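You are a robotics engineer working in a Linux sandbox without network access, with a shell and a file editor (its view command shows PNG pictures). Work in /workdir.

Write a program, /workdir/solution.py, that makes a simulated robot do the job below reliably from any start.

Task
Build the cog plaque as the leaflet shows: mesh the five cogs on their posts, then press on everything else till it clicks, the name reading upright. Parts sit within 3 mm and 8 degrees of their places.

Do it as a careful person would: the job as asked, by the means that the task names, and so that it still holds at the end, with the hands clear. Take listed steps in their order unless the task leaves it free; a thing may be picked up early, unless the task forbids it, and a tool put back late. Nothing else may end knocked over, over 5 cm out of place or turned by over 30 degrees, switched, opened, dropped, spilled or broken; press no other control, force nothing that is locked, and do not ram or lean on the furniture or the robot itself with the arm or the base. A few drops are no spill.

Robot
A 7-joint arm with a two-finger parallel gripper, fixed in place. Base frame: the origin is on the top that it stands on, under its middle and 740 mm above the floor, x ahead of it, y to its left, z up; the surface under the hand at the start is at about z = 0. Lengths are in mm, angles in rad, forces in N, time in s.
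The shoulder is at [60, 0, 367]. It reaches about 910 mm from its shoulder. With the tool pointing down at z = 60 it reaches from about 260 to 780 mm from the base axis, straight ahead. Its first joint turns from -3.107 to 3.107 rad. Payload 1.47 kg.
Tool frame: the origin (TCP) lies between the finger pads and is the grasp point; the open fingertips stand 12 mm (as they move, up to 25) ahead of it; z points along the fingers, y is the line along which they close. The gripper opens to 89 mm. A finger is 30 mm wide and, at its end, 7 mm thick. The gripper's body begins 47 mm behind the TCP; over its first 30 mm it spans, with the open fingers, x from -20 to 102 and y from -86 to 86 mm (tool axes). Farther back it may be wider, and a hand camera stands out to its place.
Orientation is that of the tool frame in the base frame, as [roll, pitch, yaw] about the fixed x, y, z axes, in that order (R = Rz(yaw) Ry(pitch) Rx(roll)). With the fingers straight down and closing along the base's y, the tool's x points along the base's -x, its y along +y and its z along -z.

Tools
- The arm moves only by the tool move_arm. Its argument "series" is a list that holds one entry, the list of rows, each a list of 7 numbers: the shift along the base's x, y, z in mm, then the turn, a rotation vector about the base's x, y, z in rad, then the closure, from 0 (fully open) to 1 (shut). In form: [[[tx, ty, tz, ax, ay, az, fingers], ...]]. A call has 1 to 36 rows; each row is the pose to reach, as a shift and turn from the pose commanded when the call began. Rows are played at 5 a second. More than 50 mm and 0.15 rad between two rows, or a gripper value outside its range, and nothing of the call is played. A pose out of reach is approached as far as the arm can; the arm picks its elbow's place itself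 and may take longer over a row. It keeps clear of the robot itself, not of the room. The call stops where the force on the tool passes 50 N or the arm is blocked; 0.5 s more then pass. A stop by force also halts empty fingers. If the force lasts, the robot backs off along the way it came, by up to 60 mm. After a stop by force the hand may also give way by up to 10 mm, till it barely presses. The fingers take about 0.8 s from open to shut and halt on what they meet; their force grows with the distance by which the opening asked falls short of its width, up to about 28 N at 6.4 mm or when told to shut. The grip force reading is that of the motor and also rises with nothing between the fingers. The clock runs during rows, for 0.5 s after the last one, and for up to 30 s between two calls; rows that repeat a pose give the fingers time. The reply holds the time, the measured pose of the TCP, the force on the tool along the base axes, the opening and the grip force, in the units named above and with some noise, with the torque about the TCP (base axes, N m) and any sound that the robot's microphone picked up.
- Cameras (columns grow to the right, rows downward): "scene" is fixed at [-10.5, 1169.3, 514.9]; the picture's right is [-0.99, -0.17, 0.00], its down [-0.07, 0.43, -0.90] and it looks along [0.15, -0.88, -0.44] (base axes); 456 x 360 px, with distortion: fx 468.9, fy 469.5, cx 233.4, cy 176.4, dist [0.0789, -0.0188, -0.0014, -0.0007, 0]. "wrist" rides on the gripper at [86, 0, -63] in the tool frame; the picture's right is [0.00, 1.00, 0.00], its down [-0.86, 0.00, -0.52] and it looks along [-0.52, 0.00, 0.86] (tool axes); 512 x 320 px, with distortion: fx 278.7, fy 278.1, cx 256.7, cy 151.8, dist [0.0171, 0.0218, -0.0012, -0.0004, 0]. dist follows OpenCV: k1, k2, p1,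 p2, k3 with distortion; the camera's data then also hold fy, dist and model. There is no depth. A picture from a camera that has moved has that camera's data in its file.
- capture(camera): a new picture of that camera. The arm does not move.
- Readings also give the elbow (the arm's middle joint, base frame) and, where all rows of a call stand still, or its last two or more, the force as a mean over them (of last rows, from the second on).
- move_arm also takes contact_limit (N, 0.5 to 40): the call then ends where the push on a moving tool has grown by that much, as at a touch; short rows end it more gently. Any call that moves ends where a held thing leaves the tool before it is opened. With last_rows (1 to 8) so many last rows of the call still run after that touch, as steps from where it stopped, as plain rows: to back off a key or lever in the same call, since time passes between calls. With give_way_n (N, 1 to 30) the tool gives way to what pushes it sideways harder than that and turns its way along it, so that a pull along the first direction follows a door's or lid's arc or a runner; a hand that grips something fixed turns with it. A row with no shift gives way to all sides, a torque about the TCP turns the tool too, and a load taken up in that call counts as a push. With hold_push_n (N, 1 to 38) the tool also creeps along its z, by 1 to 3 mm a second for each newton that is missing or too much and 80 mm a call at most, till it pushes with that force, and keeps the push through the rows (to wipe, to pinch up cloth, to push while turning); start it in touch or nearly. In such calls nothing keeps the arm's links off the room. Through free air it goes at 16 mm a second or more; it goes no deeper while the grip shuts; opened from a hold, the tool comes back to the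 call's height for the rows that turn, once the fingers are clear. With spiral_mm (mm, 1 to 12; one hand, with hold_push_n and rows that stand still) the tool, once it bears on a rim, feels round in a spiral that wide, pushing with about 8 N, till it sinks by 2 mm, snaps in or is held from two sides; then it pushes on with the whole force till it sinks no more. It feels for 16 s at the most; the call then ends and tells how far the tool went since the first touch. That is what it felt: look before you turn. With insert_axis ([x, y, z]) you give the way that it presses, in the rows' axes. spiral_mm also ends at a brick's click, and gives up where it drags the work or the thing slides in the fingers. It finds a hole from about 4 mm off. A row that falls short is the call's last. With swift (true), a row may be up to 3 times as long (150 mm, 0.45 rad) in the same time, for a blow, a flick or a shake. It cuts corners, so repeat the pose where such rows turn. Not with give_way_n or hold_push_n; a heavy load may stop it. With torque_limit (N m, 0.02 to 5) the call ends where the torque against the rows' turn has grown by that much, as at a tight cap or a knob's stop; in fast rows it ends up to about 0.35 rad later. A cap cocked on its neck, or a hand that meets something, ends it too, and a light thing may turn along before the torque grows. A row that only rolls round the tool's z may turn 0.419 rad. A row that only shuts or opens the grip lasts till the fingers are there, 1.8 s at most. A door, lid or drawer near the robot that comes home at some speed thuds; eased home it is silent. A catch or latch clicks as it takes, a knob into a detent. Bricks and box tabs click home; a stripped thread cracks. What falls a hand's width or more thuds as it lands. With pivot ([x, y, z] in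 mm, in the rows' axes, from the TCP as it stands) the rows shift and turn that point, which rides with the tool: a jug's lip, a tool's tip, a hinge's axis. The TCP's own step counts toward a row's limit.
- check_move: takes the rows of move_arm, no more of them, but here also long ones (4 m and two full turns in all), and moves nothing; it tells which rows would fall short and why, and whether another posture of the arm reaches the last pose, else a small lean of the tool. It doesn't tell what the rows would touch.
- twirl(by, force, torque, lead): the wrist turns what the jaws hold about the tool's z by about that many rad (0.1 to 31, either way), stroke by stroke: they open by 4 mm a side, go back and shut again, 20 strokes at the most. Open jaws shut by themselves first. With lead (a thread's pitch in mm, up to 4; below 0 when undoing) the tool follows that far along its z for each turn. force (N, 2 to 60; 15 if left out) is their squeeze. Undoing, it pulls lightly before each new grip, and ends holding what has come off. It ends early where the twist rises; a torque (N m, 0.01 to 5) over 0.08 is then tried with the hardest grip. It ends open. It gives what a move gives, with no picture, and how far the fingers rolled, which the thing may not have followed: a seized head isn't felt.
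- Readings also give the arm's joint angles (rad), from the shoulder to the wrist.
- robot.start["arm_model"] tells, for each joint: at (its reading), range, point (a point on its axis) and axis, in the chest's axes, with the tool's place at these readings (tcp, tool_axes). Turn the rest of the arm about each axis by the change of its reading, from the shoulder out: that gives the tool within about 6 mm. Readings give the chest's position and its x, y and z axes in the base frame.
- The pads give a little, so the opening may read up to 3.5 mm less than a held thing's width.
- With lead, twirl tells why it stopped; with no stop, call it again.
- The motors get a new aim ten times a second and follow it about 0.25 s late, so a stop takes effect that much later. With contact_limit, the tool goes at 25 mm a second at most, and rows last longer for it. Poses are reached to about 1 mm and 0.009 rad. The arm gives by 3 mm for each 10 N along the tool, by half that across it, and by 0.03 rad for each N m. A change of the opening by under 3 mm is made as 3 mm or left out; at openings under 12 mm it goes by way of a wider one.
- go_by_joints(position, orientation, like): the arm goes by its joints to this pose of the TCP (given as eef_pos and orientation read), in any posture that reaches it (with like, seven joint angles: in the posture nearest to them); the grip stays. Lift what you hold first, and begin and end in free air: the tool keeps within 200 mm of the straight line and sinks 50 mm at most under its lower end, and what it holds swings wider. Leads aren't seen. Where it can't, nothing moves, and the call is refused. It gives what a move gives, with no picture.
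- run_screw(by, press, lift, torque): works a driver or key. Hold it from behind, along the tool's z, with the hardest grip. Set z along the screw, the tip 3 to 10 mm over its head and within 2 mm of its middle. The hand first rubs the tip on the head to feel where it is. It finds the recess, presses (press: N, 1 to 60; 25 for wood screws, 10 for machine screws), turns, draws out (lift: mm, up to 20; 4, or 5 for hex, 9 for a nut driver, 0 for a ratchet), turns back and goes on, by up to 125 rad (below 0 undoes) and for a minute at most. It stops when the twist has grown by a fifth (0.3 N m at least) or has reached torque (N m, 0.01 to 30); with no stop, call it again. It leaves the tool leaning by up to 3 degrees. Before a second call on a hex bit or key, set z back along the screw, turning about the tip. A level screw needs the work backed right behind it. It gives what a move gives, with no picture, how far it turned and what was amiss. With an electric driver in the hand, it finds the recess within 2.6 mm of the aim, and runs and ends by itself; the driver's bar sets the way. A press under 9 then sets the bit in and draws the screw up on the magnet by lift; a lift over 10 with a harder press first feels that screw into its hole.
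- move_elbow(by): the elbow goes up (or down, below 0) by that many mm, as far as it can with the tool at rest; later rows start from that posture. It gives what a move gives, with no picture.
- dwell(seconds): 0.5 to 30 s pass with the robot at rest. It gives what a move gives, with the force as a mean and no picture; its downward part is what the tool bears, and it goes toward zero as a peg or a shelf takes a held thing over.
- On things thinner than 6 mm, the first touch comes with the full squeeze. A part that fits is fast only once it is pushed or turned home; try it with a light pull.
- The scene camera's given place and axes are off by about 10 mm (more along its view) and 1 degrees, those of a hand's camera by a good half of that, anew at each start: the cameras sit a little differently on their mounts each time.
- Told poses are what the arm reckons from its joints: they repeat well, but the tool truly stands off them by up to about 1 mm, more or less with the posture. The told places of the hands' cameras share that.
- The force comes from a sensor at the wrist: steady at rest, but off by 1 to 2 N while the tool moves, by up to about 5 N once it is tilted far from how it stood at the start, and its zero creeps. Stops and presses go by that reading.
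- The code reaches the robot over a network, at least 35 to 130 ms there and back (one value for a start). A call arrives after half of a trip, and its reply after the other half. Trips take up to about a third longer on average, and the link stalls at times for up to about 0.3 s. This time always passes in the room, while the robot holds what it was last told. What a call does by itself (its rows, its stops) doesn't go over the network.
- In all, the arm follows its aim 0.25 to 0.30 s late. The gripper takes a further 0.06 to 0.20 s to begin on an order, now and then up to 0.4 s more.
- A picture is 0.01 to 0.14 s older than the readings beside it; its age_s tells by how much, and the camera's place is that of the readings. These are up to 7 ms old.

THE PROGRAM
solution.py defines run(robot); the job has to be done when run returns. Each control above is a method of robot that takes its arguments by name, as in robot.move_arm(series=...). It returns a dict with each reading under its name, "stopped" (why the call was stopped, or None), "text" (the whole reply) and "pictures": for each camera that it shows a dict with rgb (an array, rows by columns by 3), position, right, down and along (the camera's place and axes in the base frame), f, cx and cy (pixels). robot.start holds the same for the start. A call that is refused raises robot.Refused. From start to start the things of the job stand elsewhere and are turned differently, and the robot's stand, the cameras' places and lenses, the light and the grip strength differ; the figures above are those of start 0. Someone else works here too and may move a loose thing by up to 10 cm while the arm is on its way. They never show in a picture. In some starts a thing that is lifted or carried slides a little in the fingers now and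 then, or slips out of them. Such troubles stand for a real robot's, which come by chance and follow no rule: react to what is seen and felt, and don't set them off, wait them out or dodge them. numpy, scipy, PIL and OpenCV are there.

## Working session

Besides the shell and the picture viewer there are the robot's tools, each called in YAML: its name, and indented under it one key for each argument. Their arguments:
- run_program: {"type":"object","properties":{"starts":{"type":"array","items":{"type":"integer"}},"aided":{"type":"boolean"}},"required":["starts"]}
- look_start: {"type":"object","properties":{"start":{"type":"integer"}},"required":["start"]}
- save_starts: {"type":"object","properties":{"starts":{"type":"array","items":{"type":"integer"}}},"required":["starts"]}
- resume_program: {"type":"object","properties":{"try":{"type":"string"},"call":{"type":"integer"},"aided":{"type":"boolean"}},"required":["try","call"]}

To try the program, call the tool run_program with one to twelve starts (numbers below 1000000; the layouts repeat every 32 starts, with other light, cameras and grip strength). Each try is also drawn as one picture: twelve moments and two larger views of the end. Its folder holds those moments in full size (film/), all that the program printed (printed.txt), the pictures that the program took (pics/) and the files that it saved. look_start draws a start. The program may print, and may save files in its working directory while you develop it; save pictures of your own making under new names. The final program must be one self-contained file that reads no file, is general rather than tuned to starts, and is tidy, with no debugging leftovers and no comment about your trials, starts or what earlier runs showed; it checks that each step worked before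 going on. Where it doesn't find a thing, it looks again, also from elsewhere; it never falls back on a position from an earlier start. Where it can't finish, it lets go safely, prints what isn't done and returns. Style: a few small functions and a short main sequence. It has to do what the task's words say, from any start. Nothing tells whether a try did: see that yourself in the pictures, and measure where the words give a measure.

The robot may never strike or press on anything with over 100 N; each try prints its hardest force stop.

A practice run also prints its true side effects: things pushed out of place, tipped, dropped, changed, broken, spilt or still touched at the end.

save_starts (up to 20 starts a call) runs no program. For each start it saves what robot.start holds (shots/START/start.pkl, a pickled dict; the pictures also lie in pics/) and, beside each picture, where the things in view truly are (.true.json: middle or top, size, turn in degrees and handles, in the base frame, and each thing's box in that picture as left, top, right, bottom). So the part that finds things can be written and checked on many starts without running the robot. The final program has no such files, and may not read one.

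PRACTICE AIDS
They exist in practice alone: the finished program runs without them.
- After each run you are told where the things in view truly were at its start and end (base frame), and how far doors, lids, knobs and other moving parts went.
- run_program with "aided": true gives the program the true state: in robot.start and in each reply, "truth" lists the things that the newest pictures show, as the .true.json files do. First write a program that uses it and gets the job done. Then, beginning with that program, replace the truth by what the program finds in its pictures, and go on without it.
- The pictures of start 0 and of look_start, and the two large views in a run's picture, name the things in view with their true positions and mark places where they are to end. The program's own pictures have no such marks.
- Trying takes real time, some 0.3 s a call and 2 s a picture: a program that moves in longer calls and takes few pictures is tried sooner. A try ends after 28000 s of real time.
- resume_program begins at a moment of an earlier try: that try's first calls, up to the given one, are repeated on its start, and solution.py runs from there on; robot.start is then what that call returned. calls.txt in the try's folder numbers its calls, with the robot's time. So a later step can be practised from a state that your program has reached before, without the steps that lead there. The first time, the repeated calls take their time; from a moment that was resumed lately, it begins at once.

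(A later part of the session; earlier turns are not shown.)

View /workdir/pics/a.png

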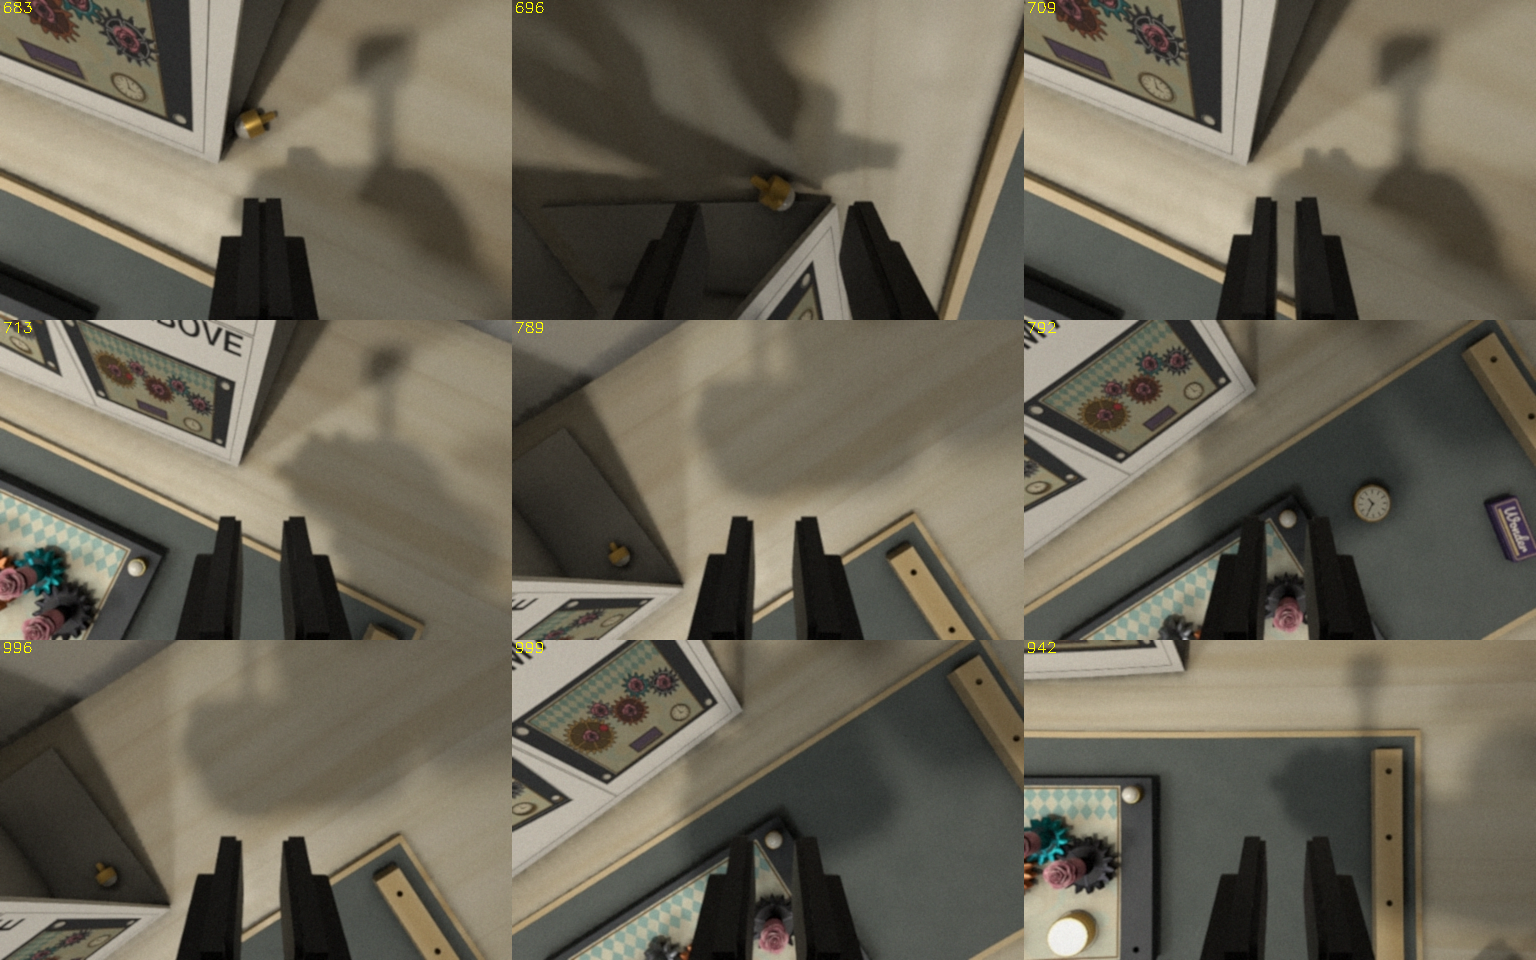

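```bash
cd /workdir; ls; wc -l src/* solution.py; ls -d runs/* tries/* 2>/dev/null | tail -30
```

```text
__pycache__
dev
pics
runs
shots
solution.py
src
start0
t1.py
t2.py
t3.py
    82 src/10_base.py
    64 src/20_camera.py
   148 src/30_plaque.py
   100 src/40_room.py
   138 src/45_parts.py
   171 src/47_fit.py
   161 src/50_arm.py
   160 src/60_cell.py
    79 src/70_find.py
   178 src/72_locate.py
   169 src/75_plan.py
   246 src/80_act.py
   123 src/85_main.py
  1801 solution.py
  3620 total
runs/031_start106
runs/031_start107
runs/031_start96
runs/031_start97
runs/031_start98
runs/031_start99
runs/032_start108
runs/032_start109
runs/032_start110
runs/032_start111
runs/032_start112
runs/032_start113
runs/032_start114
runs/032_start115
runs/032_start116
runs/032_start117
runs/032_start118
runs/032_start119
runs/033_start120
runs/033_start121
runs/033_start122
runs/033_start123
runs/033_start124
runs/033_start125
runs/033_start126
runs/033_start127
runs/033_start128
runs/033_start129
runs/033_start130
runs/033_start131
```

```bash
cd /workdir; cat src/75_plan*
```

```text
# ---------------------------------------------------------------- planning grips and landings

APPROACH, LIFT, HOVER, DROPS = 35, 35, 14, (0.5, 5, 12)
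FLATS = {NAME: rad([0, 180]), BRASS: rad(np.arange(22.5, 360, 45))}    # the turns at which the pads lie flat on a part


@dataclass(eq=False)
class Seat:
    """Where a part belongs: its pose on the plaque, the turns it may have there, and how high above it first touches."""
    kind: Kind
    pose: np.ndarray
    turns: np.ndarray
    rise: float
    left: float = 0.0       # how far above its place the hand may leave it
    lean: float = 0.0       # how far it may lean as it goes in, to keep a level hand off the table


@dataclass(eq=False)
class Grip:
    pose: np.ndarray        # the tool's, in the part's frame
    width: float
    opening: float
    cost: float
    key: tuple              # the same for grips that differ only by a turn about the part's axis
    firm: bool = True       # whether the pads set the part square


def pad_places(kind, pitch, direct):
    """Poses of the tool on a part at one pitch, with how well the pads hold it, best first."""
    width, low, high = kind.band
    tip, turn = tip_reach(width), hand_pose(Z * (low + high) / 2, 0, pitch)
    places = np.array([turn @ pose([-across, 0, deep - tip]) for across in (0, -5, 5, -9, 9, -12, 12) for deep in np.arange(0, 13, 0.5)])
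    line = carried(inv(places), lattice([0], [0], np.linspace(low, high, 8), 0))
    inside = np.minimum(tip - line[..., 2], 15 - abs(line[..., 0]))
    lowest = carried(places, lattice([-15, 15], [0], [tip], 0))[..., 2].min(1)
    cost = -np.clip(inside, 0, 4).mean(1) + 0.02 * abs(line[..., 0].mean(1)) - 0.02 * inside.mean(1)
    good = (inside.max(1) > 2.2) & ((lowest >= kind.free) | (not direct and not kind.teeth))
    order = np.argsort(cost)
    return places[order[good[order]]], cost[order[good[order]]]


def roomy(part, poses, width, blocks):
    """Of some tool poses that differ only by a shift, the first that the open hand can enter: its number, the opening
    and a cost for lean, lack of room and earlier misses. None if there is none."""
    lean, roll = np.pi - tilt_of(poses[0]), abs(poses[0, 2, 1])
    for spare in (12, 6) if lean < rad(52) and roll < 0.44 else ():
        balls = np.vstack([hand_balls(width + spare), hand_balls(width)[:48]])
        for k in np.flatnonzero(clearance(carried(poses, balls), blocks) > -0.2)[:1]:
            room = clearance(carried([poses[k] @ pose(-Z * back) for back in (3, 8, 20, 40)], balls), blocks)
            if room[1:].min() > 0:
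                misses = sum(3 * np.exp(-np.linalg.norm(turn_of(miss @ inv(poses[k]))) / 0.3) for miss in part.misses)
                return k, width + spare, 1.5 * lean + 2 * roll + 0.1 * (12 - spare) - 0.4 * min(room[0], 3) + misses
    return None


def firm_grips(part, blocks, direct):
    """The ways to take a part square across its axis; direct ones leave its foot free."""
    kind, down, tilt = part.kind, -part.pose[2, :3], tilt_of(part.pose)
    turns = FLATS.get(kind, np.arctan2(down[1], down[0]) + YAWS)
    pitches = rad([0, 15, -15, 30, -30, 45, 66, 74, 78, 84]) if direct else np.add.outer([tilt, -tilt], rad([0, 15, -15, 30]))
    blocks = blocks + kind.blocks(part.pose, 1)[:kind is BRASS]
    for pitch in pitches.ravel():
        places, costs = pad_places(kind, pitch, direct)
        for turn in (pose(turn=Z * angle) for angle in turns if len(places)):
            if found := roomy(part, part.pose @ turn @ places, kind.band[0], blocks):
                k, opening, cost = found
                yield Grip(turn @ places[k], kind.band[0], opening, cost + costs[k], (pitch, costs[k]))


def loose_grips(part, blocks):
    """The ways to take a part from above in any direction, which serve to move it out of a tight spot."""
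    points = apply(part.pose, part.kind.shape.skin)
    offsets = np.array(sorted(product(np.arange(-12, 13, 2), (5.5, 4, 2.5)), key=lambda both: abs(both[0]) / 4 - both[1]))
    for turn, tilt, roll in product(rad(np.arange(0, 360, 7.5)), rad([0, 18, -18, -30, 40]), rad([0, 11, -11])):
        T = hand_pose(part.middle, turn, tilt) @ pose(turn=X * roll)
        local = apply(inv(T), points)
        left, right = (local[side > side.max() - 0.7].mean(0) for side in (local[:, 1], -local[:, 1]))
        width, skew = np.ptp(local[:, 1]), np.arccos(min(unit(left - right)[1], 1))
        poses = np.array([T @ pose((left + right) / 2 + [across, 0, deep - tip_reach(width)]) for across, deep in offsets])
        if found := skew < 0.6 and width < FULL_GAP - 12 and roomy(part, poses, width, blocks):
            k, opening, cost = found
            cost += 3 * skew + abs(offsets[k, 0]) / 8 - offsets[k, 1] / 2
            yield Grip(inv(part.pose) @ poses[k], width, opening, cost, (turn, tilt, roll), False)


def landing(cell, held, gap, ends, above, blocks):
    """Of some end poses for a frame in the hand, the one that the arm reaches best, with the joints above it; or None."""
    tools = np.array(ends) @ inv(held)
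    ups = np.array([pose(Z * up) for up in np.linspace(0, above, 5)])[:, None]
    room = clearance(carried(ups @ tools, hand_balls(gap)), blocks).min(0)
    outward = np.arctan2(tools[:, 1, 3], tools[:, 0, 3] - 60)
    cost = -np.minimum(room, 4) + 0.6 * abs(wrap(np.arctan2(tools[:, 1, 0] + tools[:, 1, 2], tools[:, 0, 0] + tools[:, 0, 2]) - outward))
    best = []
    for k in np.argsort(cost):
        joints = cell.posture([ups[-1, 0] @ tools[k], tools[k]], blocks) if room[k] > 0 else None
        if joints is not None:
            best.append((cost[k] + cell.strain(joints), ends[k], joints))
            if len(best) > 2:
                break
    return min(best, key=lambda option: option[0])[1:] if best else None


def seat_landing(cell, held, seat, but=None):
    fingers = inv(held.pose)[:3, 2]
    lean = pose(turn=unit(np.cross(Z, fingers)) * np.clip(rad(113) - tilt_of(held.pose), 0, seat.lean))
    ends = [cell.plaque @ seat.pose @ pose(Z * seat.left, Z * turn) @ lean for turn in seat.turns]
    return landing(cell, held.pose, held.kind.band[0] + 6, ends, seat.rise - seat.left + HOVER, cell.obstacles(but))


def touch_landing(cell, top, blocks):
    """A pose of the tool with the shut fingertips on a point, with the joints above it."""
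    tips = pose(Z * tip_reach(0), Y * np.pi)
    for lean, aside in product(rad([0, 12, -12, 24, -24]), (0, 9, -9)):
        ends = [pose(top - Z * 7, Z * turn) @ pose(turn=Y * lean) @ pose([aside, 0, 7]) for turn in YAWS]
        if found := landing(cell, tips, 0, ends, 35, blocks):
            return found[0] @ inv(tips), found[1]
    raise Trouble("there is no room to press")


def rest_landing(cell, part, grip, drops):
    """A free, flat spot at which a part can be set down: upright if it can be done, else lying, or at least tipped off its head.

    drops tells from what heights it may be let go, where the fingers would meet the mat first.
    """
    kind, blocks, fingers = part.kind, cell.obstacles(but=part), grip.pose[:3, :3] @ [-0.15, 0, 1]
    spots = apply(cell.mat, [[x, y, MAT_TOP] for x in (-300, -260, -220, -190, 190, 220, 260) for y in range(-80, 81, 40)])
    room = clearance(np.c_[spots + Z * 10, np.full(len(spots), kind.shape.size + 15)][:, None], blocks[2:])
    order = np.argsort(abs(np.hypot(spots[:, 0] - 60, spots[:, 1]) - 470) / 20 - room)
    stands, lies = kind is not PIN and (grip.firm or fingers[2] < -0.7), max(kind.rests) > 0
    tilts = [tilt for tilt, possible in ((0, stands), (90, lies), (118, tilt_of(part.pose) > rad(140))) if possible]
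    for drop, tilt in product(drops, rad(tilts)):
        for spot in [spots[k] for k in order[:4] if room[k] > 0]:
            if tilt:
                outward, roll = np.arctan2(spot[1], spot[0] - 60), pose(turn=-Z * np.arctan2(fingers[1], fingers[0]))
                ends = [resting(kind, spot, outward + turn, tilt, blocks[:2]) @ roll for turn in rad(np.arange(-75, 76, 25))]
            else:
                ends = [pose(spot, Z * turn) for turn in YAWS]
            if found := landing(cell, inv(grip.pose), grip.width + 6, [shifted(end, Z * drop) for end in ends], 30, blocks):
                return found
    return None


def choose_grip(cell, part, seat):
    """A grip with which a part can go straight to its seat, or else to a better resting place; the joints before it; which.

    Slim margins and a short drop are a last resort.
    """
    wide = cell.obstacles(but=part)
    slim = [block.slim() for block in wide]
    for grips, blocks, drop in ((firm_grips(part, wide, True), wide, None),
                                (firm_grips(part, wide, False), wide, DROPS[0]), (loose_grips(part, wide), wide, DROPS[0]),
                                (firm_grips(part, slim, False), slim, DROPS[-1]), (loose_grips(part, slim), slim, DROPS[-1])):
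        lands, options, direct = {}, [], drop is None
        for grip in sorted(grips, key=lambda grip: grip.cost):
            T, held = part.pose @ grip.pose, Part(part.kind, inv(grip.pose))
            if options and grip.cost > min(option[0] for option in options) or len(options) > 5:
                break
            key = grip if direct and len(seat.turns) == 1 else grip.key
            joints = cell.posture([T @ pose(-Z * APPROACH), T, shifted(T, Z * LIFT)], blocks) if lands.get(key, True) else None
            if joints is None:
                continue
            if key not in lands:
                lands[key] = seat_landing(cell, held, seat, part) if direct else rest_landing(cell, part, grip, [drop])
            if lands[key]:
                options.append((grip.cost + 0.5 * cell.strain(joints), grip, joints, direct))
        if options:
            return min(options, key=lambda option: option[0])[1:]
    raise Trouble(f"the {part.kind.name} cannot be gripped")
```

```bash
cd /workdir; cat src/80_act* src/85_main*
```

```text
# ---------------------------------------------------------------- handling

def holds(arm, grip):
    return abs(arm.gap - grip.width + 0.4) < 2.2 if grip.firm else arm.gap > 8


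def squeezed(kind, T, firm):
    """A part's pose in the tool's frame once the pads have centred it and, in a firm grip, set it square."""
    middle = apply(T, Z * np.mean(kind.band[1:]) if firm else kind.shape.middle)
    turn = np.cross(T[:3, 1] * np.sign(T[1, 1]), Y) if kind is NAME else np.cross(T[:3, 2], unit(T[:3, 2] * [1, 0, 1]))
    return pose(middle * [1, 0, 1], turn * firm) @ pose(-middle) @ T


def grasp(cell, part, grip, joints):
    """Shut the fingers on a part, after a last look that it is still there."""
    arm, kind = cell.arm, part.kind
    arm.fingers(grip.opening + 14)
    cell.travel(part.pose @ grip.pose @ pose(-Z * APPROACH), joints)
    shot = cell.photo()
    seen = refine(kind, [shot], part.pose, [2, 2, 0.2, 0.005, 0.005, 0.05], 3)
    log("last look", shot.n, round(agreement(kind, [shot], seen), 2), seen[:3, 3] - part.pose[:3, 3], err(kind, seen))
    if Outline(kind, shot, part.pose).share > 0.45:
        if agreement(kind, [shot], seen) < 0.7 * kind.least or np.linalg.norm(seen[:3, 3] - part.pose[:3, 3]) > 4:
            raise Trouble(f"the {kind.name} is no longer where it was seen")
        part.pose = seen
    T = part.pose @ grip.pose
    arm.fingers(grip.opening)
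    arm.line(T @ pose(-Z * 20))
    arm.line(T @ pose(-Z * 5), step=4, contact_limit=4)
    to_floor = clearance(carried(T, hand_balls(grip.opening)[:28]), cell.floor()) < 1.2
    arm.line(T @ pose(Z * 2.5 * to_floor), step=2, contact_limit=3)
    around = (inv(T) @ arm.pose)[2, 3] > (-3.5 if to_floor else -2.2)
    if around:
        arm.fingers(0)
    say(arm, f"short {-(inv(T) @ arm.pose)[2, 3]:.1f} shut")
    if not (around and holds(arm, grip)):
        part.misses += (T,)
        arm.fingers(grip.opening)
        arm.line(T @ pose(-Z * APPROACH), step=12)
        raise Trouble(f"the fingers did not get round the {kind.name}")


def release(arm):
    """Open the fingers a little and lift them clear."""
    arm.fingers(arm.gap + 6.4)
    arm.line(shifted(arm.pose, Z * 45), step=12)


def pick(cell, part, grip, joints):
    arm, kind = cell.arm, part.kind
    grasp(cell, part, grip, joints)
    cell.loose.remove(part)
    cell.held = Part(kind, squeezed(kind, inv(arm.pose) @ part.pose, grip.firm), part.setbacks)
    cell.grip = replace(grip, pose=inv(cell.held.pose))
    arm.line(shifted(arm.pose, Z * LIFT), step=12)
    if not holds(arm, grip):
        raise Trouble(f"the {kind.name} has slipped out")


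def check_hold(cell, shot):
    """Measure how the part sits between the fingers. Returns whether it is seen there."""
    arm, kind = cell.arm, cell.held.kind
    if not holds(arm, cell.grip):
        raise Trouble(f"the {kind.name} has slipped out")
    T = arm.pose @ inv(cell.grip.pose)
    across, sight = arm.pose[:3, 1], unit(apply(T, kind.shape.middle) - shot.eye)
    axes = block_diag(*(np.c_[np.cross(across, way), across, way] for way in (sight, T[:3, 2])))
    pads = apply(T, Z * np.mean(kind.band[1:]))
    tips = rad([0, 12, -12, 25, -25] if kind is PIN else [0])
    fits = [refine(kind, [shot], pose(pads, across * tip) @ pose(-pads) @ T, [2, 1.2, 0.1, 0.01, 0.03, 0.06], 3, axes) for tip in tips]
    scores = np.array([agreement(kind, [shot], fit) for fit in fits]) - 0.07 * (tips != 0)
    seen = fits[np.argmax(scores)]
    log("in hand", shot.n, (scores * 100).astype(int), (seen[:3, 3] - T[:3, 3]) @ axes[:3, :3], np.degrees(turn_of(seen @ inv(T))) @ axes[3:, 3:], err(kind, seen))
    if scores.max() > 0.55 * kind.least:
        cell.held.pose = inv(arm.pose) @ seen
    return scores.max() > 0.55 * kind.least


def let_go(cell):
    """Leave the held part where it is. Returns the part."""
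    part, cell.held = cell.held, None
    part.pose = cell.arm.pose @ part.pose
    cell.loose.append(part)
    release(cell.arm)
    return part


def set_down(cell):
    """Put the held part on a free spot of the mat."""
    arm = cell.arm
    found = rest_landing(cell, Part(cell.held.kind, arm.pose @ cell.held.pose), cell.grip, (*DROPS, 16))
    if found is None:
        raise Trouble(f"there is no place to set the {cell.held.kind.name} down")
    end, joints = found
    cell.travel(shifted(end, Z * 30) @ inv(cell.held.pose), joints)
    if cell.grip.firm:
        check_hold(cell, cell.photo())
    arm.line(shifted(end, Z * 14) @ inv(cell.held.pose))
    arm.line(shifted(end, -Z * 12) @ inv(cell.held.pose), step=2, contact_limit=3)
    say(arm, f"set down {(arm.pose @ cell.held.pose)[2, 3] - end[2, 3]:.1f}")
    let_go(cell)


def free_hand(cell):
    """Empty the hand after a step that went wrong."""
    arm = cell.arm
    if cell.held and arm.gap > 3:
        with suppress(Trouble):
            set_down(cell)
    if cell.held and arm.gap > 3:
        arm.line(shifted(arm.pose, -Z * arm.pose[2, 3]), step=5, contact_limit=3)
    if cell.held:
        part = let_go(cell)
        part.pose = resting(part.kind, part.middle, 0, 0, cell.floor())


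# ---------------------------------------------------------------- fitting parts

def push(cell, force, **options):
    return cell.arm.line(cell.arm.pose, rest=2, hold_push_n=force, insert_axis=[0, 0, -1], **options)


def off_seat(cell, seat):
    """How far the held part's foot is beside its place, and how far above it."""
    x, y, z = (inv(cell.plaque @ seat.pose) @ cell.arm.pose @ cell.held.pose)[:3, 3]
    return np.hypot(x, y), z


def hover(cell, seat):
    """Bring the held part over its seat, making sure of the hold and of the plaque. Returns the pose to go for."""
    for checked in (False, True):
        found = seat_landing(cell, cell.held, seat)
        if found is None:
            raise Trouble(f"the {seat.kind.name} cannot be brought to its place as it is held")
        end, joints = found
        cell.travel(shifted(end, Z * (seat.rise - seat.left + HOVER)) @ inv(cell.held.pose), joints)
        shot = cell.photo()
        if not check_hold(cell, shot) and cell.held.setbacks < 3:
            raise Trouble(f"the {seat.kind.name} does not sit well in the fingers")
        if checked or plaque_is_steady(cell, shot):
            return end
        find_plaque_again(cell)


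def engage(cell, seat):
    """Feel the held part onto its post or into its hole."""
    arm, clicks = cell.arm, cell.arm.clicks
    for width in (3.5, 5):
        mouth = shifted(hover(cell, seat), Z * (seat.rise - seat.left))
        arm.line(shifted(mouth, Z * 3) @ inv(cell.held.pose), step=4, contact_limit=4)
        if holds(arm, cell.grip):
            push(cell, 5, spiral_mm=width)
        beside, above = off_seat(cell, seat)
        say(arm, f"engage beside {beside:.1f} above {above:.1f} {v6(inv(mouth) @ arm.pose @ cell.held.pose)}")
        if arm.clicks > clicks or holds(arm, cell.grip) and beside < 4.5 and above < seat.rise - 2.3:
            return
        arm.line(shifted(arm.pose, Z * (seat.rise + HOVER - above)), step=6)
    raise Trouble(f"the {seat.kind.name} does not find its place")


def mesh(cell, seat):
    """Turn a cog that stands on its neighbour's teeth until it drops between them."""
    arm = cell.arm
    for share in (0.25, -0.5, 0.75, -0.35, -0.3, None):
        if off_seat(cell, seat)[1] < 2.5:
            return
        if share:
            foot = (arm.pose @ cell.held.pose)[:3, 3]
            arm.line(pose(foot + Z * 2.5, Z * share * 2 * np.pi / seat.kind.teeth) @ pose(-foot) @ arm.pose)
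            push(cell, 4, spiral_mm=1)
            say(arm, f"mesh {off_seat(cell, seat)}")
    arm.line(shifted(arm.pose, Z * (seat.rise + 5)), step=6)
    raise Trouble(f"the {seat.kind.name} does not mesh")


def seen_in_seat(cell, seat, part, least, rises=(0,)):
    """The pose in which a picture shows a part in its seat; Trouble if it is not there or shows better higher up."""
    kind, shot, home = seat.kind, cell.photo(), cell.plaque @ seat.pose
    T = home @ pose(Z * seat.left / 2, Z * yaw_of(inv(home) @ part.pose))
    spread = [0.7, 0.7, 0.3, 0.005, 0.005, 0.1] if kind.teeth else [0.7, 0.7, 1.5, 0.05, 0.05, 0.05]
    fits = [refine(kind, [shot], shifted(T, Z * rise), spread, 2.5) for rise in rises]
    scores = [agreement(kind, [shot], fit) for fit in fits]
    log("in seat", shot.n, (np.array(scores) * 100).astype(int), v6(inv(T) @ fits[0]), err(kind, fits[0]))
    if scores[0] < max(least * kind.least, max(scores) - 0.1):
        raise Trouble(f"the {kind.name} does not stand in its place")
    return fits[0]


def push_till_click(cell, forces, clicks, **options):
    """Push ever harder until a further click is heard, then ease off."""
    for force in forces:
        if cell.arm.clicks <= clicks:
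            push(cell, force, **options)
            say(cell.arm, f"push {force}")
    cell.arm.line(shifted(cell.arm.pose, Z * max(0.3 * cell.arm.force[2], 0)))


def press(cell, seat, part, clicks):
    """Press a part that stands in its seat home with the shut fingertips, which give way sideways so that the push is straight."""
    arm, kind = cell.arm, seat.kind
    T, joints = touch_landing(cell, apply(cell.plaque @ seat.pose, Z * kind.shape.levels[-1]), cell.obstacles(but=part))
    arm.fingers(0)
    cell.travel(shifted(T, Z * 35), joints)
    seen_in_seat(cell, seat, part, 0.8)
    arm.line(shifted(T, Z * 10))
    arm.line(shifted(T, -Z * 4), step=3, contact_limit=3)
    say(arm, f"touch {arm.pose[2, 3] - T[2, 3]:.1f}")
    push_till_click(cell, (8, 14, 20, 26, 33), clicks, give_way_n=1)
    arm.line(shifted(arm.pose, Z * 35), step=12)
    if arm.clicks <= clicks:
        raise Trouble(f"the {kind.name} does not click")


def seat_part(cell, seat):
    """Fit the held part. Returns it, with its pose on the plaque."""
    arm, kind, clicks = cell.arm, seat.kind, cell.arm.clicks
    engage(cell, seat)
    if kind.teeth:
        mesh(cell, seat)
    elif kind is not PIN:
        push_till_click(cell, (12, 18), clicks)
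    part = let_go(cell)
    if kind.teeth:
        part.pose = seen_in_seat(cell, seat, part, 0.5, (0, 5))
    elif arm.clicks <= clicks:
        press(cell, seat, part, clicks)
    cell.loose.remove(part)
    return Part(kind, pose(seat.pose[:3, 3], Z * yaw_of(inv(cell.plaque) @ part.pose)))


def twist(cell, handle, axis, angle):
    """Take a fitted part and turn it about an upright axis."""
    arm, part, blocks = cell.arm, Part(handle.kind, cell.plaque @ handle.pose), cell.obstacles(but=handle)
    turns = np.array([pose(axis, Z * angle * share) @ pose(-axis) for share in np.linspace(0, 1, 12)])
    for grip in sorted(firm_grips(part, blocks, True), key=lambda grip: grip.cost):
        T = part.pose @ grip.pose
        if clearance(carried(turns @ T, hand_balls(grip.width + 6)), blocks).min() > 0:
            joints = cell.posture([T @ pose(-Z * APPROACH), T, turns[-1] @ T], blocks)
            if joints is not None:
                grasp(cell, part, grip, joints)
                arm.play(turns @ arm.pose, contact_limit=15)
                say(arm, f"twisted {np.degrees(angle):.0f}")
                return release(arm)
    raise Trouble(f"the {part.kind.name} cannot be gripped")


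# ---------------------------------------------------------------- the job

STEPS = ([(kind, kind.post) for kind in COGS] + [(KNOB, BRASS.post)] + [(CAP, kind.post) for kind in COGS]
         + [(PIN, hole) for hole in HOLES] + [(DIAL, DIAL_AT), (NAME, NAME_AT)])
ANY_TURN, NO_TURN = rad(np.arange(0, 360, 10)), np.zeros(1)


def cog_seat(cell, kind):
    """A cog's seat, with its teeth turned to fall between those of the cog before it."""
    if kind is BRASS:
        return Seat(kind, pose([*kind.post, COG_SEAT]), NO_TURN, POST_TOP - COG_SEAT)
    before = cell.fitted[STEPS[COGS.index(kind) - 1]]
    x, y = np.subtract(kind.post, before.kind.post)
    line = np.arctan2(y, x)
    turn = line + np.pi - (np.pi - before.kind.teeth * (line - yaw_of(before.pose))) / kind.teeth
    return Seat(kind, pose([*kind.post, COG_SEAT], Z * turn), np.arange(kind.teeth) * 2 * np.pi / kind.teeth, POST_TOP - COG_SEAT)


def seat_for(cell, kind, place):
    if kind.teeth:
        return cog_seat(cell, kind)
    if kind is KNOB:
        brass = cell.fitted[BRASS, place]
        read_turn(cell, brass)
        return Seat(kind, brass.pose @ KNOB_ON_BRASS, ANY_TURN, CRANK_TOP - KNOB_ON_BRASS[2, 3], 1)
    if kind is CAP:
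        return Seat(kind, pose([*place, CAP_SEAT]), ANY_TURN, POST_TOP - CAP_SEAT)
    if kind is PIN:
        return Seat(kind, pose([*place, -PIN_SHANK]), ANY_TURN, PIN_SHANK, 4, rad(11))
    return Seat(kind, pose([*place, 0]), NO_TURN, PEG_TOP)


def install(cell, kind, place):
    """Fit one part, setting it down and taking it anew where its grip does not serve or something goes wrong."""
    for _ in range(10):
        try:
            log("==", kind.name, place, cell.arm.reply["t"])
            seat = seat_for(cell, kind, place)
            part = locate(cell, kind)
            if part is None:
                return print(f"No loose {kind.name} is found.")
            part.setbacks += 1
            grip, joints, direct = choose_grip(cell, part, seat)
            log("at", part.middle, "tilt", tilt_deg(part.pose), "yaw", round(np.degrees(yaw_of(part.pose)), 1), "key", np.degrees(grip.key), inv(grip.pose)[:3, 3], round(grip.width), round(grip.opening), "direct" if direct else "stage" if grip.firm else "loose", err(kind, part.pose))
            pick(cell, part, grip, joints)
            if direct:
                cell.fitted[kind, place] = seat_part(cell, seat)
                return None
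            cell.held.setbacks -= 2
            set_down(cell)
        except MISHAPS as trouble:
            print(f"Trying again: {trouble}.")
            free_hand(cell)
    return print(f"The {kind.name} could not be fitted.")


def straighten(cell, kind, place):
    """Turn the crank or the dial, which spin on their posts, until it points as in the leaflet. Returns whether it does."""
    handle, part = cell.fitted[kind, place], cell.fitted[BRASS if kind is KNOB else kind, place]
    for _ in range(8):
        try:
            off = read_turn(cell, part)
            if kind is KNOB:
                handle.pose = part.pose @ KNOB_ON_BRASS
            if abs(off) < rad(3.5):
                return True
            twist(cell, handle, apply(cell.plaque, [*place, 0]), -np.clip(off, -0.8, 0.8))
        except MISHAPS as trouble:
            print(f"Trying again: {trouble}.")
    return False


def shows(shot, kind, T):
    """Whether a picture shows a part at a pose, and the name plate with its name upright."""
    fit = refine(kind, [shot], T, [1, 1, 0.5, 0.005, 0.005, 0.05], 2.5)
    log("shows", shot.n, kind.name, round(agreement(kind, [shot], fit) / kind.least, 2))
    return agreement(kind, [shot], fit) > 0.6 * kind.least and not (kind is NAME and underline([shot], fit))


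def inspect(cell):
    """Look over the plaque from well above it, and count the pressed-on parts that are not in their places as loose again."""
    cell.arm.fingers(FULL_GAP)
    overview = cell.look(cell.plaque[:3, 3], 230, yaw_of(cell.plaque) + np.pi / 2, rad(15))
    for step, part in list(cell.fitted.items()):
        kind, T = part.kind, cell.plaque @ part.pose
        if not (kind.teeth or shows(overview, kind, T) or shows(top_view(cell, T[:3, 3]), kind, T)):
            del cell.fitted[step]
            cell.loose.append(Part(kind, T))


def build(cell):
    """Go through the steps that are still open. Nothing is pressed on before all the cogs are in."""
    for kind, place in [step for step in STEPS if step not in cell.fitted]:
        install(cell, kind, place)
        if kind.teeth and (kind, place) not in cell.fitted:
            return
        if kind is KNOB and (kind, place) in cell.fitted:
            straighten(cell, kind, place)


def run(robot):
    cell = Cell(robot)
    try:
        get_bearings(cell)
        log("bearings", cell.arm.reply["t"], v6(cell.arm.mount), v6(cell.plaque), cell.sheet is not None)
        survey(cell)
        log("survey", cell.arm.reply["t"], len(cell.loose))
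        for _ in range(2):
            if len(cell.fitted) < len(STEPS):
                build(cell)
                inspect(cell)
        for kind, place in cell.fitted:
            if kind in (KNOB, DIAL) and not straighten(cell, kind, place):
                print(f"Not done: the {kind.name} does not point as in the leaflet.")
    except MISHAPS as trouble:
        print(f"Stopped: {trouble}.")
        free_hand(cell)
        cell.arm.line(shifted(cell.arm.pose, Z * 60))
    undone = [kind.name for kind, place in STEPS if (kind, place) not in cell.fitted]
    print(f"Not fitted: {', '.join(undone)}." if undone else "All parts are fitted.")
    final_look(cell)
```

```bash
cd /workdir; cat src/10_base* src/40_room* src/45_parts* 
```

```text
"""Build the cog plaque: five meshed cogs, crank knob, rose caps, pearl pins, dial and name plate.

Lengths are in mm. A pose is a 4x4 matrix. The plaque's frame has its origin in the middle of its
face, x to the reader's right and y towards the leaflet. A part's frame has its origin in the middle
of its foot and z along its axis.
"""
from contextlib import suppress
from copy import copy
from dataclasses import dataclass, replace
from functools import cache
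from itertools import product

import cv2
import numpy as np
from scipy import ndimage
from scipy.linalg import block_diag
from scipy.optimize import least_squares
from scipy.spatial.transform import Rotation

X, Y, Z = np.eye(3)
rad = np.radians


class Trouble(Exception):
    """A step did not work out."""


MISHAPS = (Trouble, ValueError, cv2.error)      # the last two: a picture from which nothing can be measured


# ---------------------------------------------------------------- poses

def pose(at=(0, 0, 0), turn=(0, 0, 0)):
    """The pose with this origin and this rotation vector."""
    T = np.eye(4)
    T[:3, :3] = cv2.Rodrigues(np.array(turn, float))[0]
    T[:3, 3] = at
    return T


def inv(T):
    return np.linalg.inv(T)


def apply(T, points):
    return np.asarray(points, float) @ T[:3, :3].T + T[:3, 3]


def turn_of(T):
    return Rotation.from_matrix(T[..., :3, :3]).as_rotvec()


def yaw_of(T):
    return np.arctan2(T[1, 0], T[0, 0])


def tilt_of(T):
    return np.arccos(np.clip(T[2, 2], -1, 1))


def shifted(T, by):
    """The pose moved along the base's axes."""
    return pose(by) @ T


def heading(angle):
    angle = np.asarray(angle, float)
    return np.stack([np.cos(angle), np.sin(angle), 0 * angle], -1)


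def unit(v):
    return v / np.maximum(np.linalg.norm(v, axis=-1, keepdims=True), 1e-9)


def wrap(angle, period=2 * np.pi):
    return (angle + period / 2) % period - period / 2


def hand_pose(at, yaw, tilt=0.0):
    """Fingers down, the camera's side facing yaw; a tilt above 0 raises the camera's side."""
    return pose(at, Z * yaw) @ np.diag([1.0, -1, -1, 1]) @ pose(turn=Y * tilt)


# ---------------------------------------------------------------- obstacles

class Block:
    """A box from z = low to high in a pose; with a radius its upright edges are rounded, up to a cylinder."""

    def __init__(self, T, half, low, high, radius=0.0, margin=0.0):
        self.pose = T @ pose(Z * (low + high) / 2)
        self.half, self.radius, self.margin = np.array([*half, (high - low) / 2]), radius, margin

    def distance(self, points):
        q = abs((points - self.pose[:3, 3]) @ self.pose[:3, :3]) - self.half
        flat = np.hypot(np.maximum(q[..., 0], 0), np.maximum(q[..., 1], 0)) + np.minimum(q[..., :2].max(-1), 0) - self.radius
        return np.hypot(np.maximum(flat, 0), np.maximum(q[..., 2], 0)) + np.minimum(np.maximum(flat, q[..., 2]), 0)

    def slim(self):
        """The block with hardly any margin."""
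        block = copy(self)
        block.margin = min(self.margin, 1)
        return block

    def skin(self):
        """Points that span the block."""
        steps = [np.linspace(-h, h, int(h / 15) + 2) for h in self.half]
        corners = np.stack(np.meshgrid(*steps), -1).reshape(-1, 1, 3)
        points = (corners + self.radius * heading(np.arange(16) * np.pi / 8)).reshape(-1, 3)
        return apply(self.pose, np.unique(points.round(3), axis=0))


def rod(T, radius, low, high, margin=0.0):
    return Block(T, (0, 0), low, high, radius, margin)


def rooms(balls, blocks):
    """The room, up to 30 mm, that each block leaves to each set of balls (x, y, z, radius)."""
    room = np.full((len(blocks),) + balls.shape[:-2], 30.0)
    middle = balls[..., :3].mean(tuple(range(balls.ndim - 2)))
    spread = (np.linalg.norm(balls[..., :3] - middle, axis=-1) + balls[..., 3]).reshape(-1, len(middle)).max(0)
    for k, block in enumerate(blocks):
        near = balls[..., block.distance(middle) < spread + block.margin + 30, :]
        room[k] = (block.distance(near[..., :3]) - near[..., 3] - block.margin).min(-1, initial=30)
    return room


def clearance(balls, blocks):
    return rooms(balls, blocks).min(0, initial=30)


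def carried(poses, balls):
    """A set of balls at each of several poses."""
    poses = np.asarray(poses)
    centres = balls[:, :3] @ poses[..., :3, :3].swapaxes(-1, -2) + poses[..., None, :3, 3]
    return np.concatenate([centres, np.broadcast_to(balls[:, 3:], centres.shape[:-1] + (1,))], -1)


def hide(shot, hulls, grow=1):
    """Mark as hidden the pixels that some sets of points span, and so many pixels around them."""
    for points in hulls:
        points = points[(points - shot.eye) @ shot.pose[:3, 2] > 15]
        if len(points) > 2:
            outline = cv2.convexHull(np.round(shot.project(points)).astype(np.int32))
            cv2.fillConvexPoly(shot.hidden, outline, 1)
            cv2.polylines(shot.hidden, [outline], True, 1, 2 * grow + 1)


COLUMN = rod(pose([60, 0, 0]), 52, 100, 420, 5)
STAND = [rod(pose(), 123, 0, 72, 5), Block(pose([0, 44, 0]), (139, 175), 72, 104, margin=5), COLUMN,
         rod(pose([-90, 180, 0]), 32, 100, 1200, 10)]
MAT_HALF, MAT_TOP = (380, 130), 6.0
RAIL_AT, RAIL_TOP = 345, 18.0
SHEET_HALF, SHEET_LEAN = (210, 149), rad(63)


SHEET_PICTURES = [(0.55, [(-178, 0), (-73, -17), (-89, -78), (-197, -59)]),
                  (0.15, [(-45, 19), (61, 1), (46, -60), (-61, -40)]),
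                  (0.05, [(74, 15), (197, 15), (197, -67), (74, -67)])]


def sheet_pose(mat, x, y, yaw=0.0):
    """The middle of the leaflet's sheet, when the middle of its foot stands at this place by the mat."""
    return mat @ pose([x, y, 0], Z * yaw) @ pose(turn=X * SHEET_LEAN) @ pose([0, SHEET_HALF[1], 0])


def find_sheet(shot, mat, step=2.5):
    """The leaflet's pose, from the three dark pictures in its lower row, and how well they fit."""
    pattern = np.ones((45, 169), np.float32)
    for shade, corners in SHEET_PICTURES:
        cv2.fillConvexPoly(pattern, np.round(np.add(corners, (210, 85)) / step).astype(np.int32), shade)
    pattern = blur(pattern, 1.2)
    best = (-1, None)
    for foot in range(135, 211, 5):
        for yaw in rad(np.arange(-12, 13, 2)):
            middle = sheet_pose(mat, 0, foot, yaw)
            rgb, valid = shot.flatten(middle @ pose([0, -87, 0]), (330, 55), step)
            level = np.log(rgb.mean(2) + 25)
            seen = np.where(valid, level, np.median(level)).astype(np.float32)
            score, at = peak(cv2.matchTemplate(seen, pattern, cv2.TM_CCOEFF_NORMED))
            if score > best[0]:
                best = (score, middle @ pose(X * (at[0] * step - 120)))
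    return best[1], best[0]

# ---------------------------------------------------------------- the parts

class Shape:
    """A solid, given by rings from foot to top: (radius or radii round the axis, z, whether the next band is coloured)."""

    def __init__(self, rings, count=48):
        rows = []
        for (r0, z0, paint), (r1, z1, _) in zip(rings, rings[1:]):
            steps = max(1, int((z1 - z0) / 1.5))
            rows += [(r0 + (r1 - r0) * k / steps + np.zeros(count), z0 + (z1 - z0) * k / steps, paint) for k in range(steps)]
        self.radii = np.array([row[0] for row in rows] + [np.zeros(count)]) + 0.01
        self.levels = np.array([row[1] for row in rows] + [rings[-1][1]]) + np.arange(len(self.radii)) * 1e-4
        self.middle = Z * self.levels[-1] / 2
        grid = self.radii[..., None] * heading(np.arange(count) * 2 * np.pi / count) + self.levels[:, None, None] * Z
        self.points = grid.reshape(-1, 3)
        self.size = np.linalg.norm(self.points - self.middle, axis=1).max()
        foot = grid[np.argmax(self.radii[:, 0] * (self.levels < 0.1)), ::count // 48]
        self.skin = np.vstack([self.points[::1 + count // 100], *(foot * share for share in np.linspace(0, 1, int(self.size)))])
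        after = np.roll(grid, -1, 1)
        self.normals = unit(np.cross(after[1:] - grid[:-1], grid[1:] - after[:-1])).reshape(-1, 3)
        self.centres = ((grid[:-1] + grid[1:] + after[:-1] + after[1:]) / 4).reshape(-1, 3)
        self.paint = np.repeat([row[2] for row in rows], count)
        faces = np.arange(len(self.paint)).reshape(-1, count)
        self.starts = np.vstack([*grid[1:-1], *grid[:-1]])
        self.ends = np.vstack([*after[1:-1], *grid[1:]])
        self.faces = np.array([np.r_[faces[:-1].ravel(), np.roll(faces, 1, 1).ravel()], np.r_[faces[1:].ravel(), faces.ravel()]])
        a, b = self.faces
        self.sharp = (self.paint[a] != self.paint[b]) | ((self.normals[a] * self.normals[b]).sum(1) < 0.5) & (b - a == count)

    def contains(self, points):
        count = self.radii.shape[1]
        row = np.interp(points[..., 2], self.levels, np.arange(len(self.levels)))
        column = np.arctan2(points[..., 1], points[..., 0]) * count / (2 * np.pi) % count
        radius = ndimage.map_coordinates(np.c_[self.radii, self.radii[:, 0]], [row, column], order=1)
        return np.hypot(points[..., 0], points[..., 1]) < radius - 0.02

    def edges(self, eye, spacing):
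        """Evenly spread points on the edges seen from the eye; the way across each; the drop of colour that way;
        and whether the background lies there."""
        front = ((eye - self.centres) * self.normals).sum(1) > 0
        first, second = front[self.faces]
        chosen = np.flatnonzero((first != second) | self.sharp & first & second)
        lengths = np.cumsum(np.linalg.norm(np.cross(self.ends[chosen] - self.starts[chosen], unit(eye)), axis=1))
        share = np.interp(np.arange(spacing / 2, lengths[-1], spacing), np.r_[0, lengths], np.arange(len(chosen) + 1))
        chosen = chosen[share.astype(int)]
        along = self.ends[chosen] - self.starts[chosen]
        points = self.starts[chosen] + along * (share % 1)[:, None]
        a, b = self.faces[:, chosen]
        outline = front[a] != front[b]
        sight, out = unit(eye - points), unit(self.normals[a] + self.normals[b])
        across = unit(np.cross(along, sight))
        across *= np.sign((across * np.where(outline[:, None], out, self.centres[b] - self.centres[a])).sum(1))[:, None]
        depths = np.linspace(-1, 1, 32) * abs(np.linspace(-1, 1, 32)) * 1.6 * self.size
        hits = self.contains((points + 0.5 * np.where(outline[:, None], across, out))[:, None] + sight[:, None] * depths[:, None])
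        free = outline & ~hits.any(1)
        step = np.where(outline, self.paint[np.where(front[a], a, b)] * free, self.paint[a] - self.paint[b])
        seen = ~hits[:, depths > 0.7].any(1)
        return points[seen], across[seen], step[seen], free[seen]


@dataclass(eq=False)
class Kind:
    """A kind of part."""
    name: str
    shape: Shape
    colour: tuple
    least: float            # the agreement with a picture from which it counts as seen
    slices: list            # its bulk, as (radius or half sides, from z, to z)
    band: tuple             # where the pads hold it: (width, from z, to z)
    free: float             # how much of its foot the fingers must leave free
    rests: tuple = (0,)     # the tilts at which it can lie, in degrees
    count: int = 1
    teeth: int = 0
    post: tuple = None

    def blocks(self, T, margin=0.0):
        peg = [rod(T @ pose(X * CRANK), 2.5, 5, CRANK_TOP, margin)] if self is BRASS else []
        return peg + [Block(T, size, low, high, margin=margin) if np.ndim(size) else rod(T, size, low, high, margin)
                      for size, low, high in self.slices]

    def balls(self):
        points = np.vstack([block.skin() for block in self.blocks(np.eye(4))])
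        return np.c_[points, np.zeros(len(points))]


@dataclass(eq=False)
class Part:
    kind: Kind
    pose: np.ndarray
    setbacks: int = 0
    misses: tuple = ()      # the tool poses at which the fingers did not get round it

    @property
    def middle(self):
        return apply(self.pose, self.kind.shape.middle)

    def covers(self, point, margin):
        return min(block.distance(point) for block in self.kind.blocks(self.pose)) < margin


def cog(name, teeth, tip, post, colour, least=0.33):
    count = 24 * teeth
    off = abs(wrap(np.arange(count) * 2 * np.pi / count, 2 * np.pi / teeth))
    rim = np.interp(off, [0.5 / tip, 1.7 / (tip - 3), 2.2 / (tip - 6.3)], [tip, tip - 3, tip - 6.3])
    shape = Shape([(0, 0, 0), (3.1, 0, 1), (rim, 0, 1), (rim, 5, 1), (7.9, 5, 1), (7.9, 17, 1), (3.1, 17, 0), (0, 17, 0)], count)
    return Kind(name + " cog", shape, colour, least, [(tip, 0, 6), (8, 6, 17)], (16, 7, 17), 7.5, teeth=teeth, post=post)


def oblong(x, y, count=160):
    return 1 / abs(heading(np.arange(count) * 2 * np.pi / count)[:, :2] / (x, y)).max(1)


# Colours: hue and its tolerance in degrees, and the least and the greatest depth of colour.
GOLD, COPPER, TEAL, GREY = (-71, 16, 0.55, 9), (-39, 15, 0.33, 9), (181, 30, 0.35, 9), None
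PINK, RED, PURPLE = (3, 22, 0.24, 0.75), (1, 16, 0.6, 9), (55, 30, 0.16, 9)
BRASS = cog("brass", 22, 35.5, (-67.5, 8.5), GOLD)
COGS = [BRASS, cog("steel", 10, 17.5, (-24.6, 33), GREY), cog("copper", 17, 28, (6.8, 5), COPPER),
        cog("teal", 12, 20.5, (42.3, 31.8), TEAL), cog("iron", 15, 25, (77.6, 9.3), GREY, 0.25)]
KNOB = Kind("crank knob", Shape([(0, 0, 0), (3, 0, 1), (6, 0, 1), (6, 8, 1), (4.6, 12.5, 1), (4.6, 20, 1), (6.6, 26, 1),
                                 (6.6, 33.5, 1), (5, 36, 1), (0, 36, 1)]),
            RED, 0.45, [(6.5, 0, 36)], (13, 26, 34), 16, rests=(90, 0))
CAP = Kind("rose cap", Shape([(0, 0, 0), (3.5, 0, 1), (9.3, 0, 1), (9.3, 9, 1), (8, 9.3, 1), (8, 11.5, 1), (10.8, 13.5, 1),
                              (9.3, 16, 1), (5.5, 18.3, 1), (0, 19, 1)]),
           PINK, 0.42, [(9.5, 0, 12), (11.5, 12, 19)], (22, 10, 18), 4, rests=(0, 84, 180), count=5)
PIN = Kind("pearl pin", Shape([(0, 0, 1), (2.3, 0, 1), (2.3, 8, 1), (7.5, 8, 1), (7.5, 17.5, 1), (7.2, 17.5, 0), (6.5, 20.3, 0),
                               (4.8, 22.4, 0), (2.5, 23.6, 0), (0, 24, 0)]),
           GOLD, 0.33, [(2.3, 0, 8), (7.5, 8, 24)], (15, 8, 17.5), 7, rests=(91, 121, 0, 180), count=4)
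DIAL = Kind("dial", Shape([(0, 0, 0), (2.5, 0, 1), (17, 0, 1), (17, 10, 1), (15, 10, 0), (0, 10, 0)]),
            GOLD, 0.36, [(17, 0, 10)], (34, 2, 10), 2.5)
NAME = Kind("name plate", Shape([(0, 0, 1), (oblong(28, 12), 0, 1), (oblong(28, 12), 10, 1), (oblong(26.3, 10.4), 10, 0),
                                 (oblong(24.9, 9), 10, 1), (0, 10, 1)], 160),
            PURPLE, 0.3, [((28, 12), 0, 10)], (24, 2, 10), 2.5)
KINDS = [KNOB, CAP, NAME] + [COGS[k] for k in (3, 2, 0)] + [DIAL, PIN, COGS[4], COGS[1]]
COG_SEAT, CAP_SEAT, POST_TOP, PEG_TOP = 5.0, 22.0, 29.0, 6.0     # heights over the plaque
CRANK, CRANK_TOP, PIN_SHANK = 24.0, 13.0, 8.0
KNOB_ON_BRASS = pose([CRANK, 0, 6])
PEGS = [DIAL_AT, (-32, -56), (4, -56)]
```

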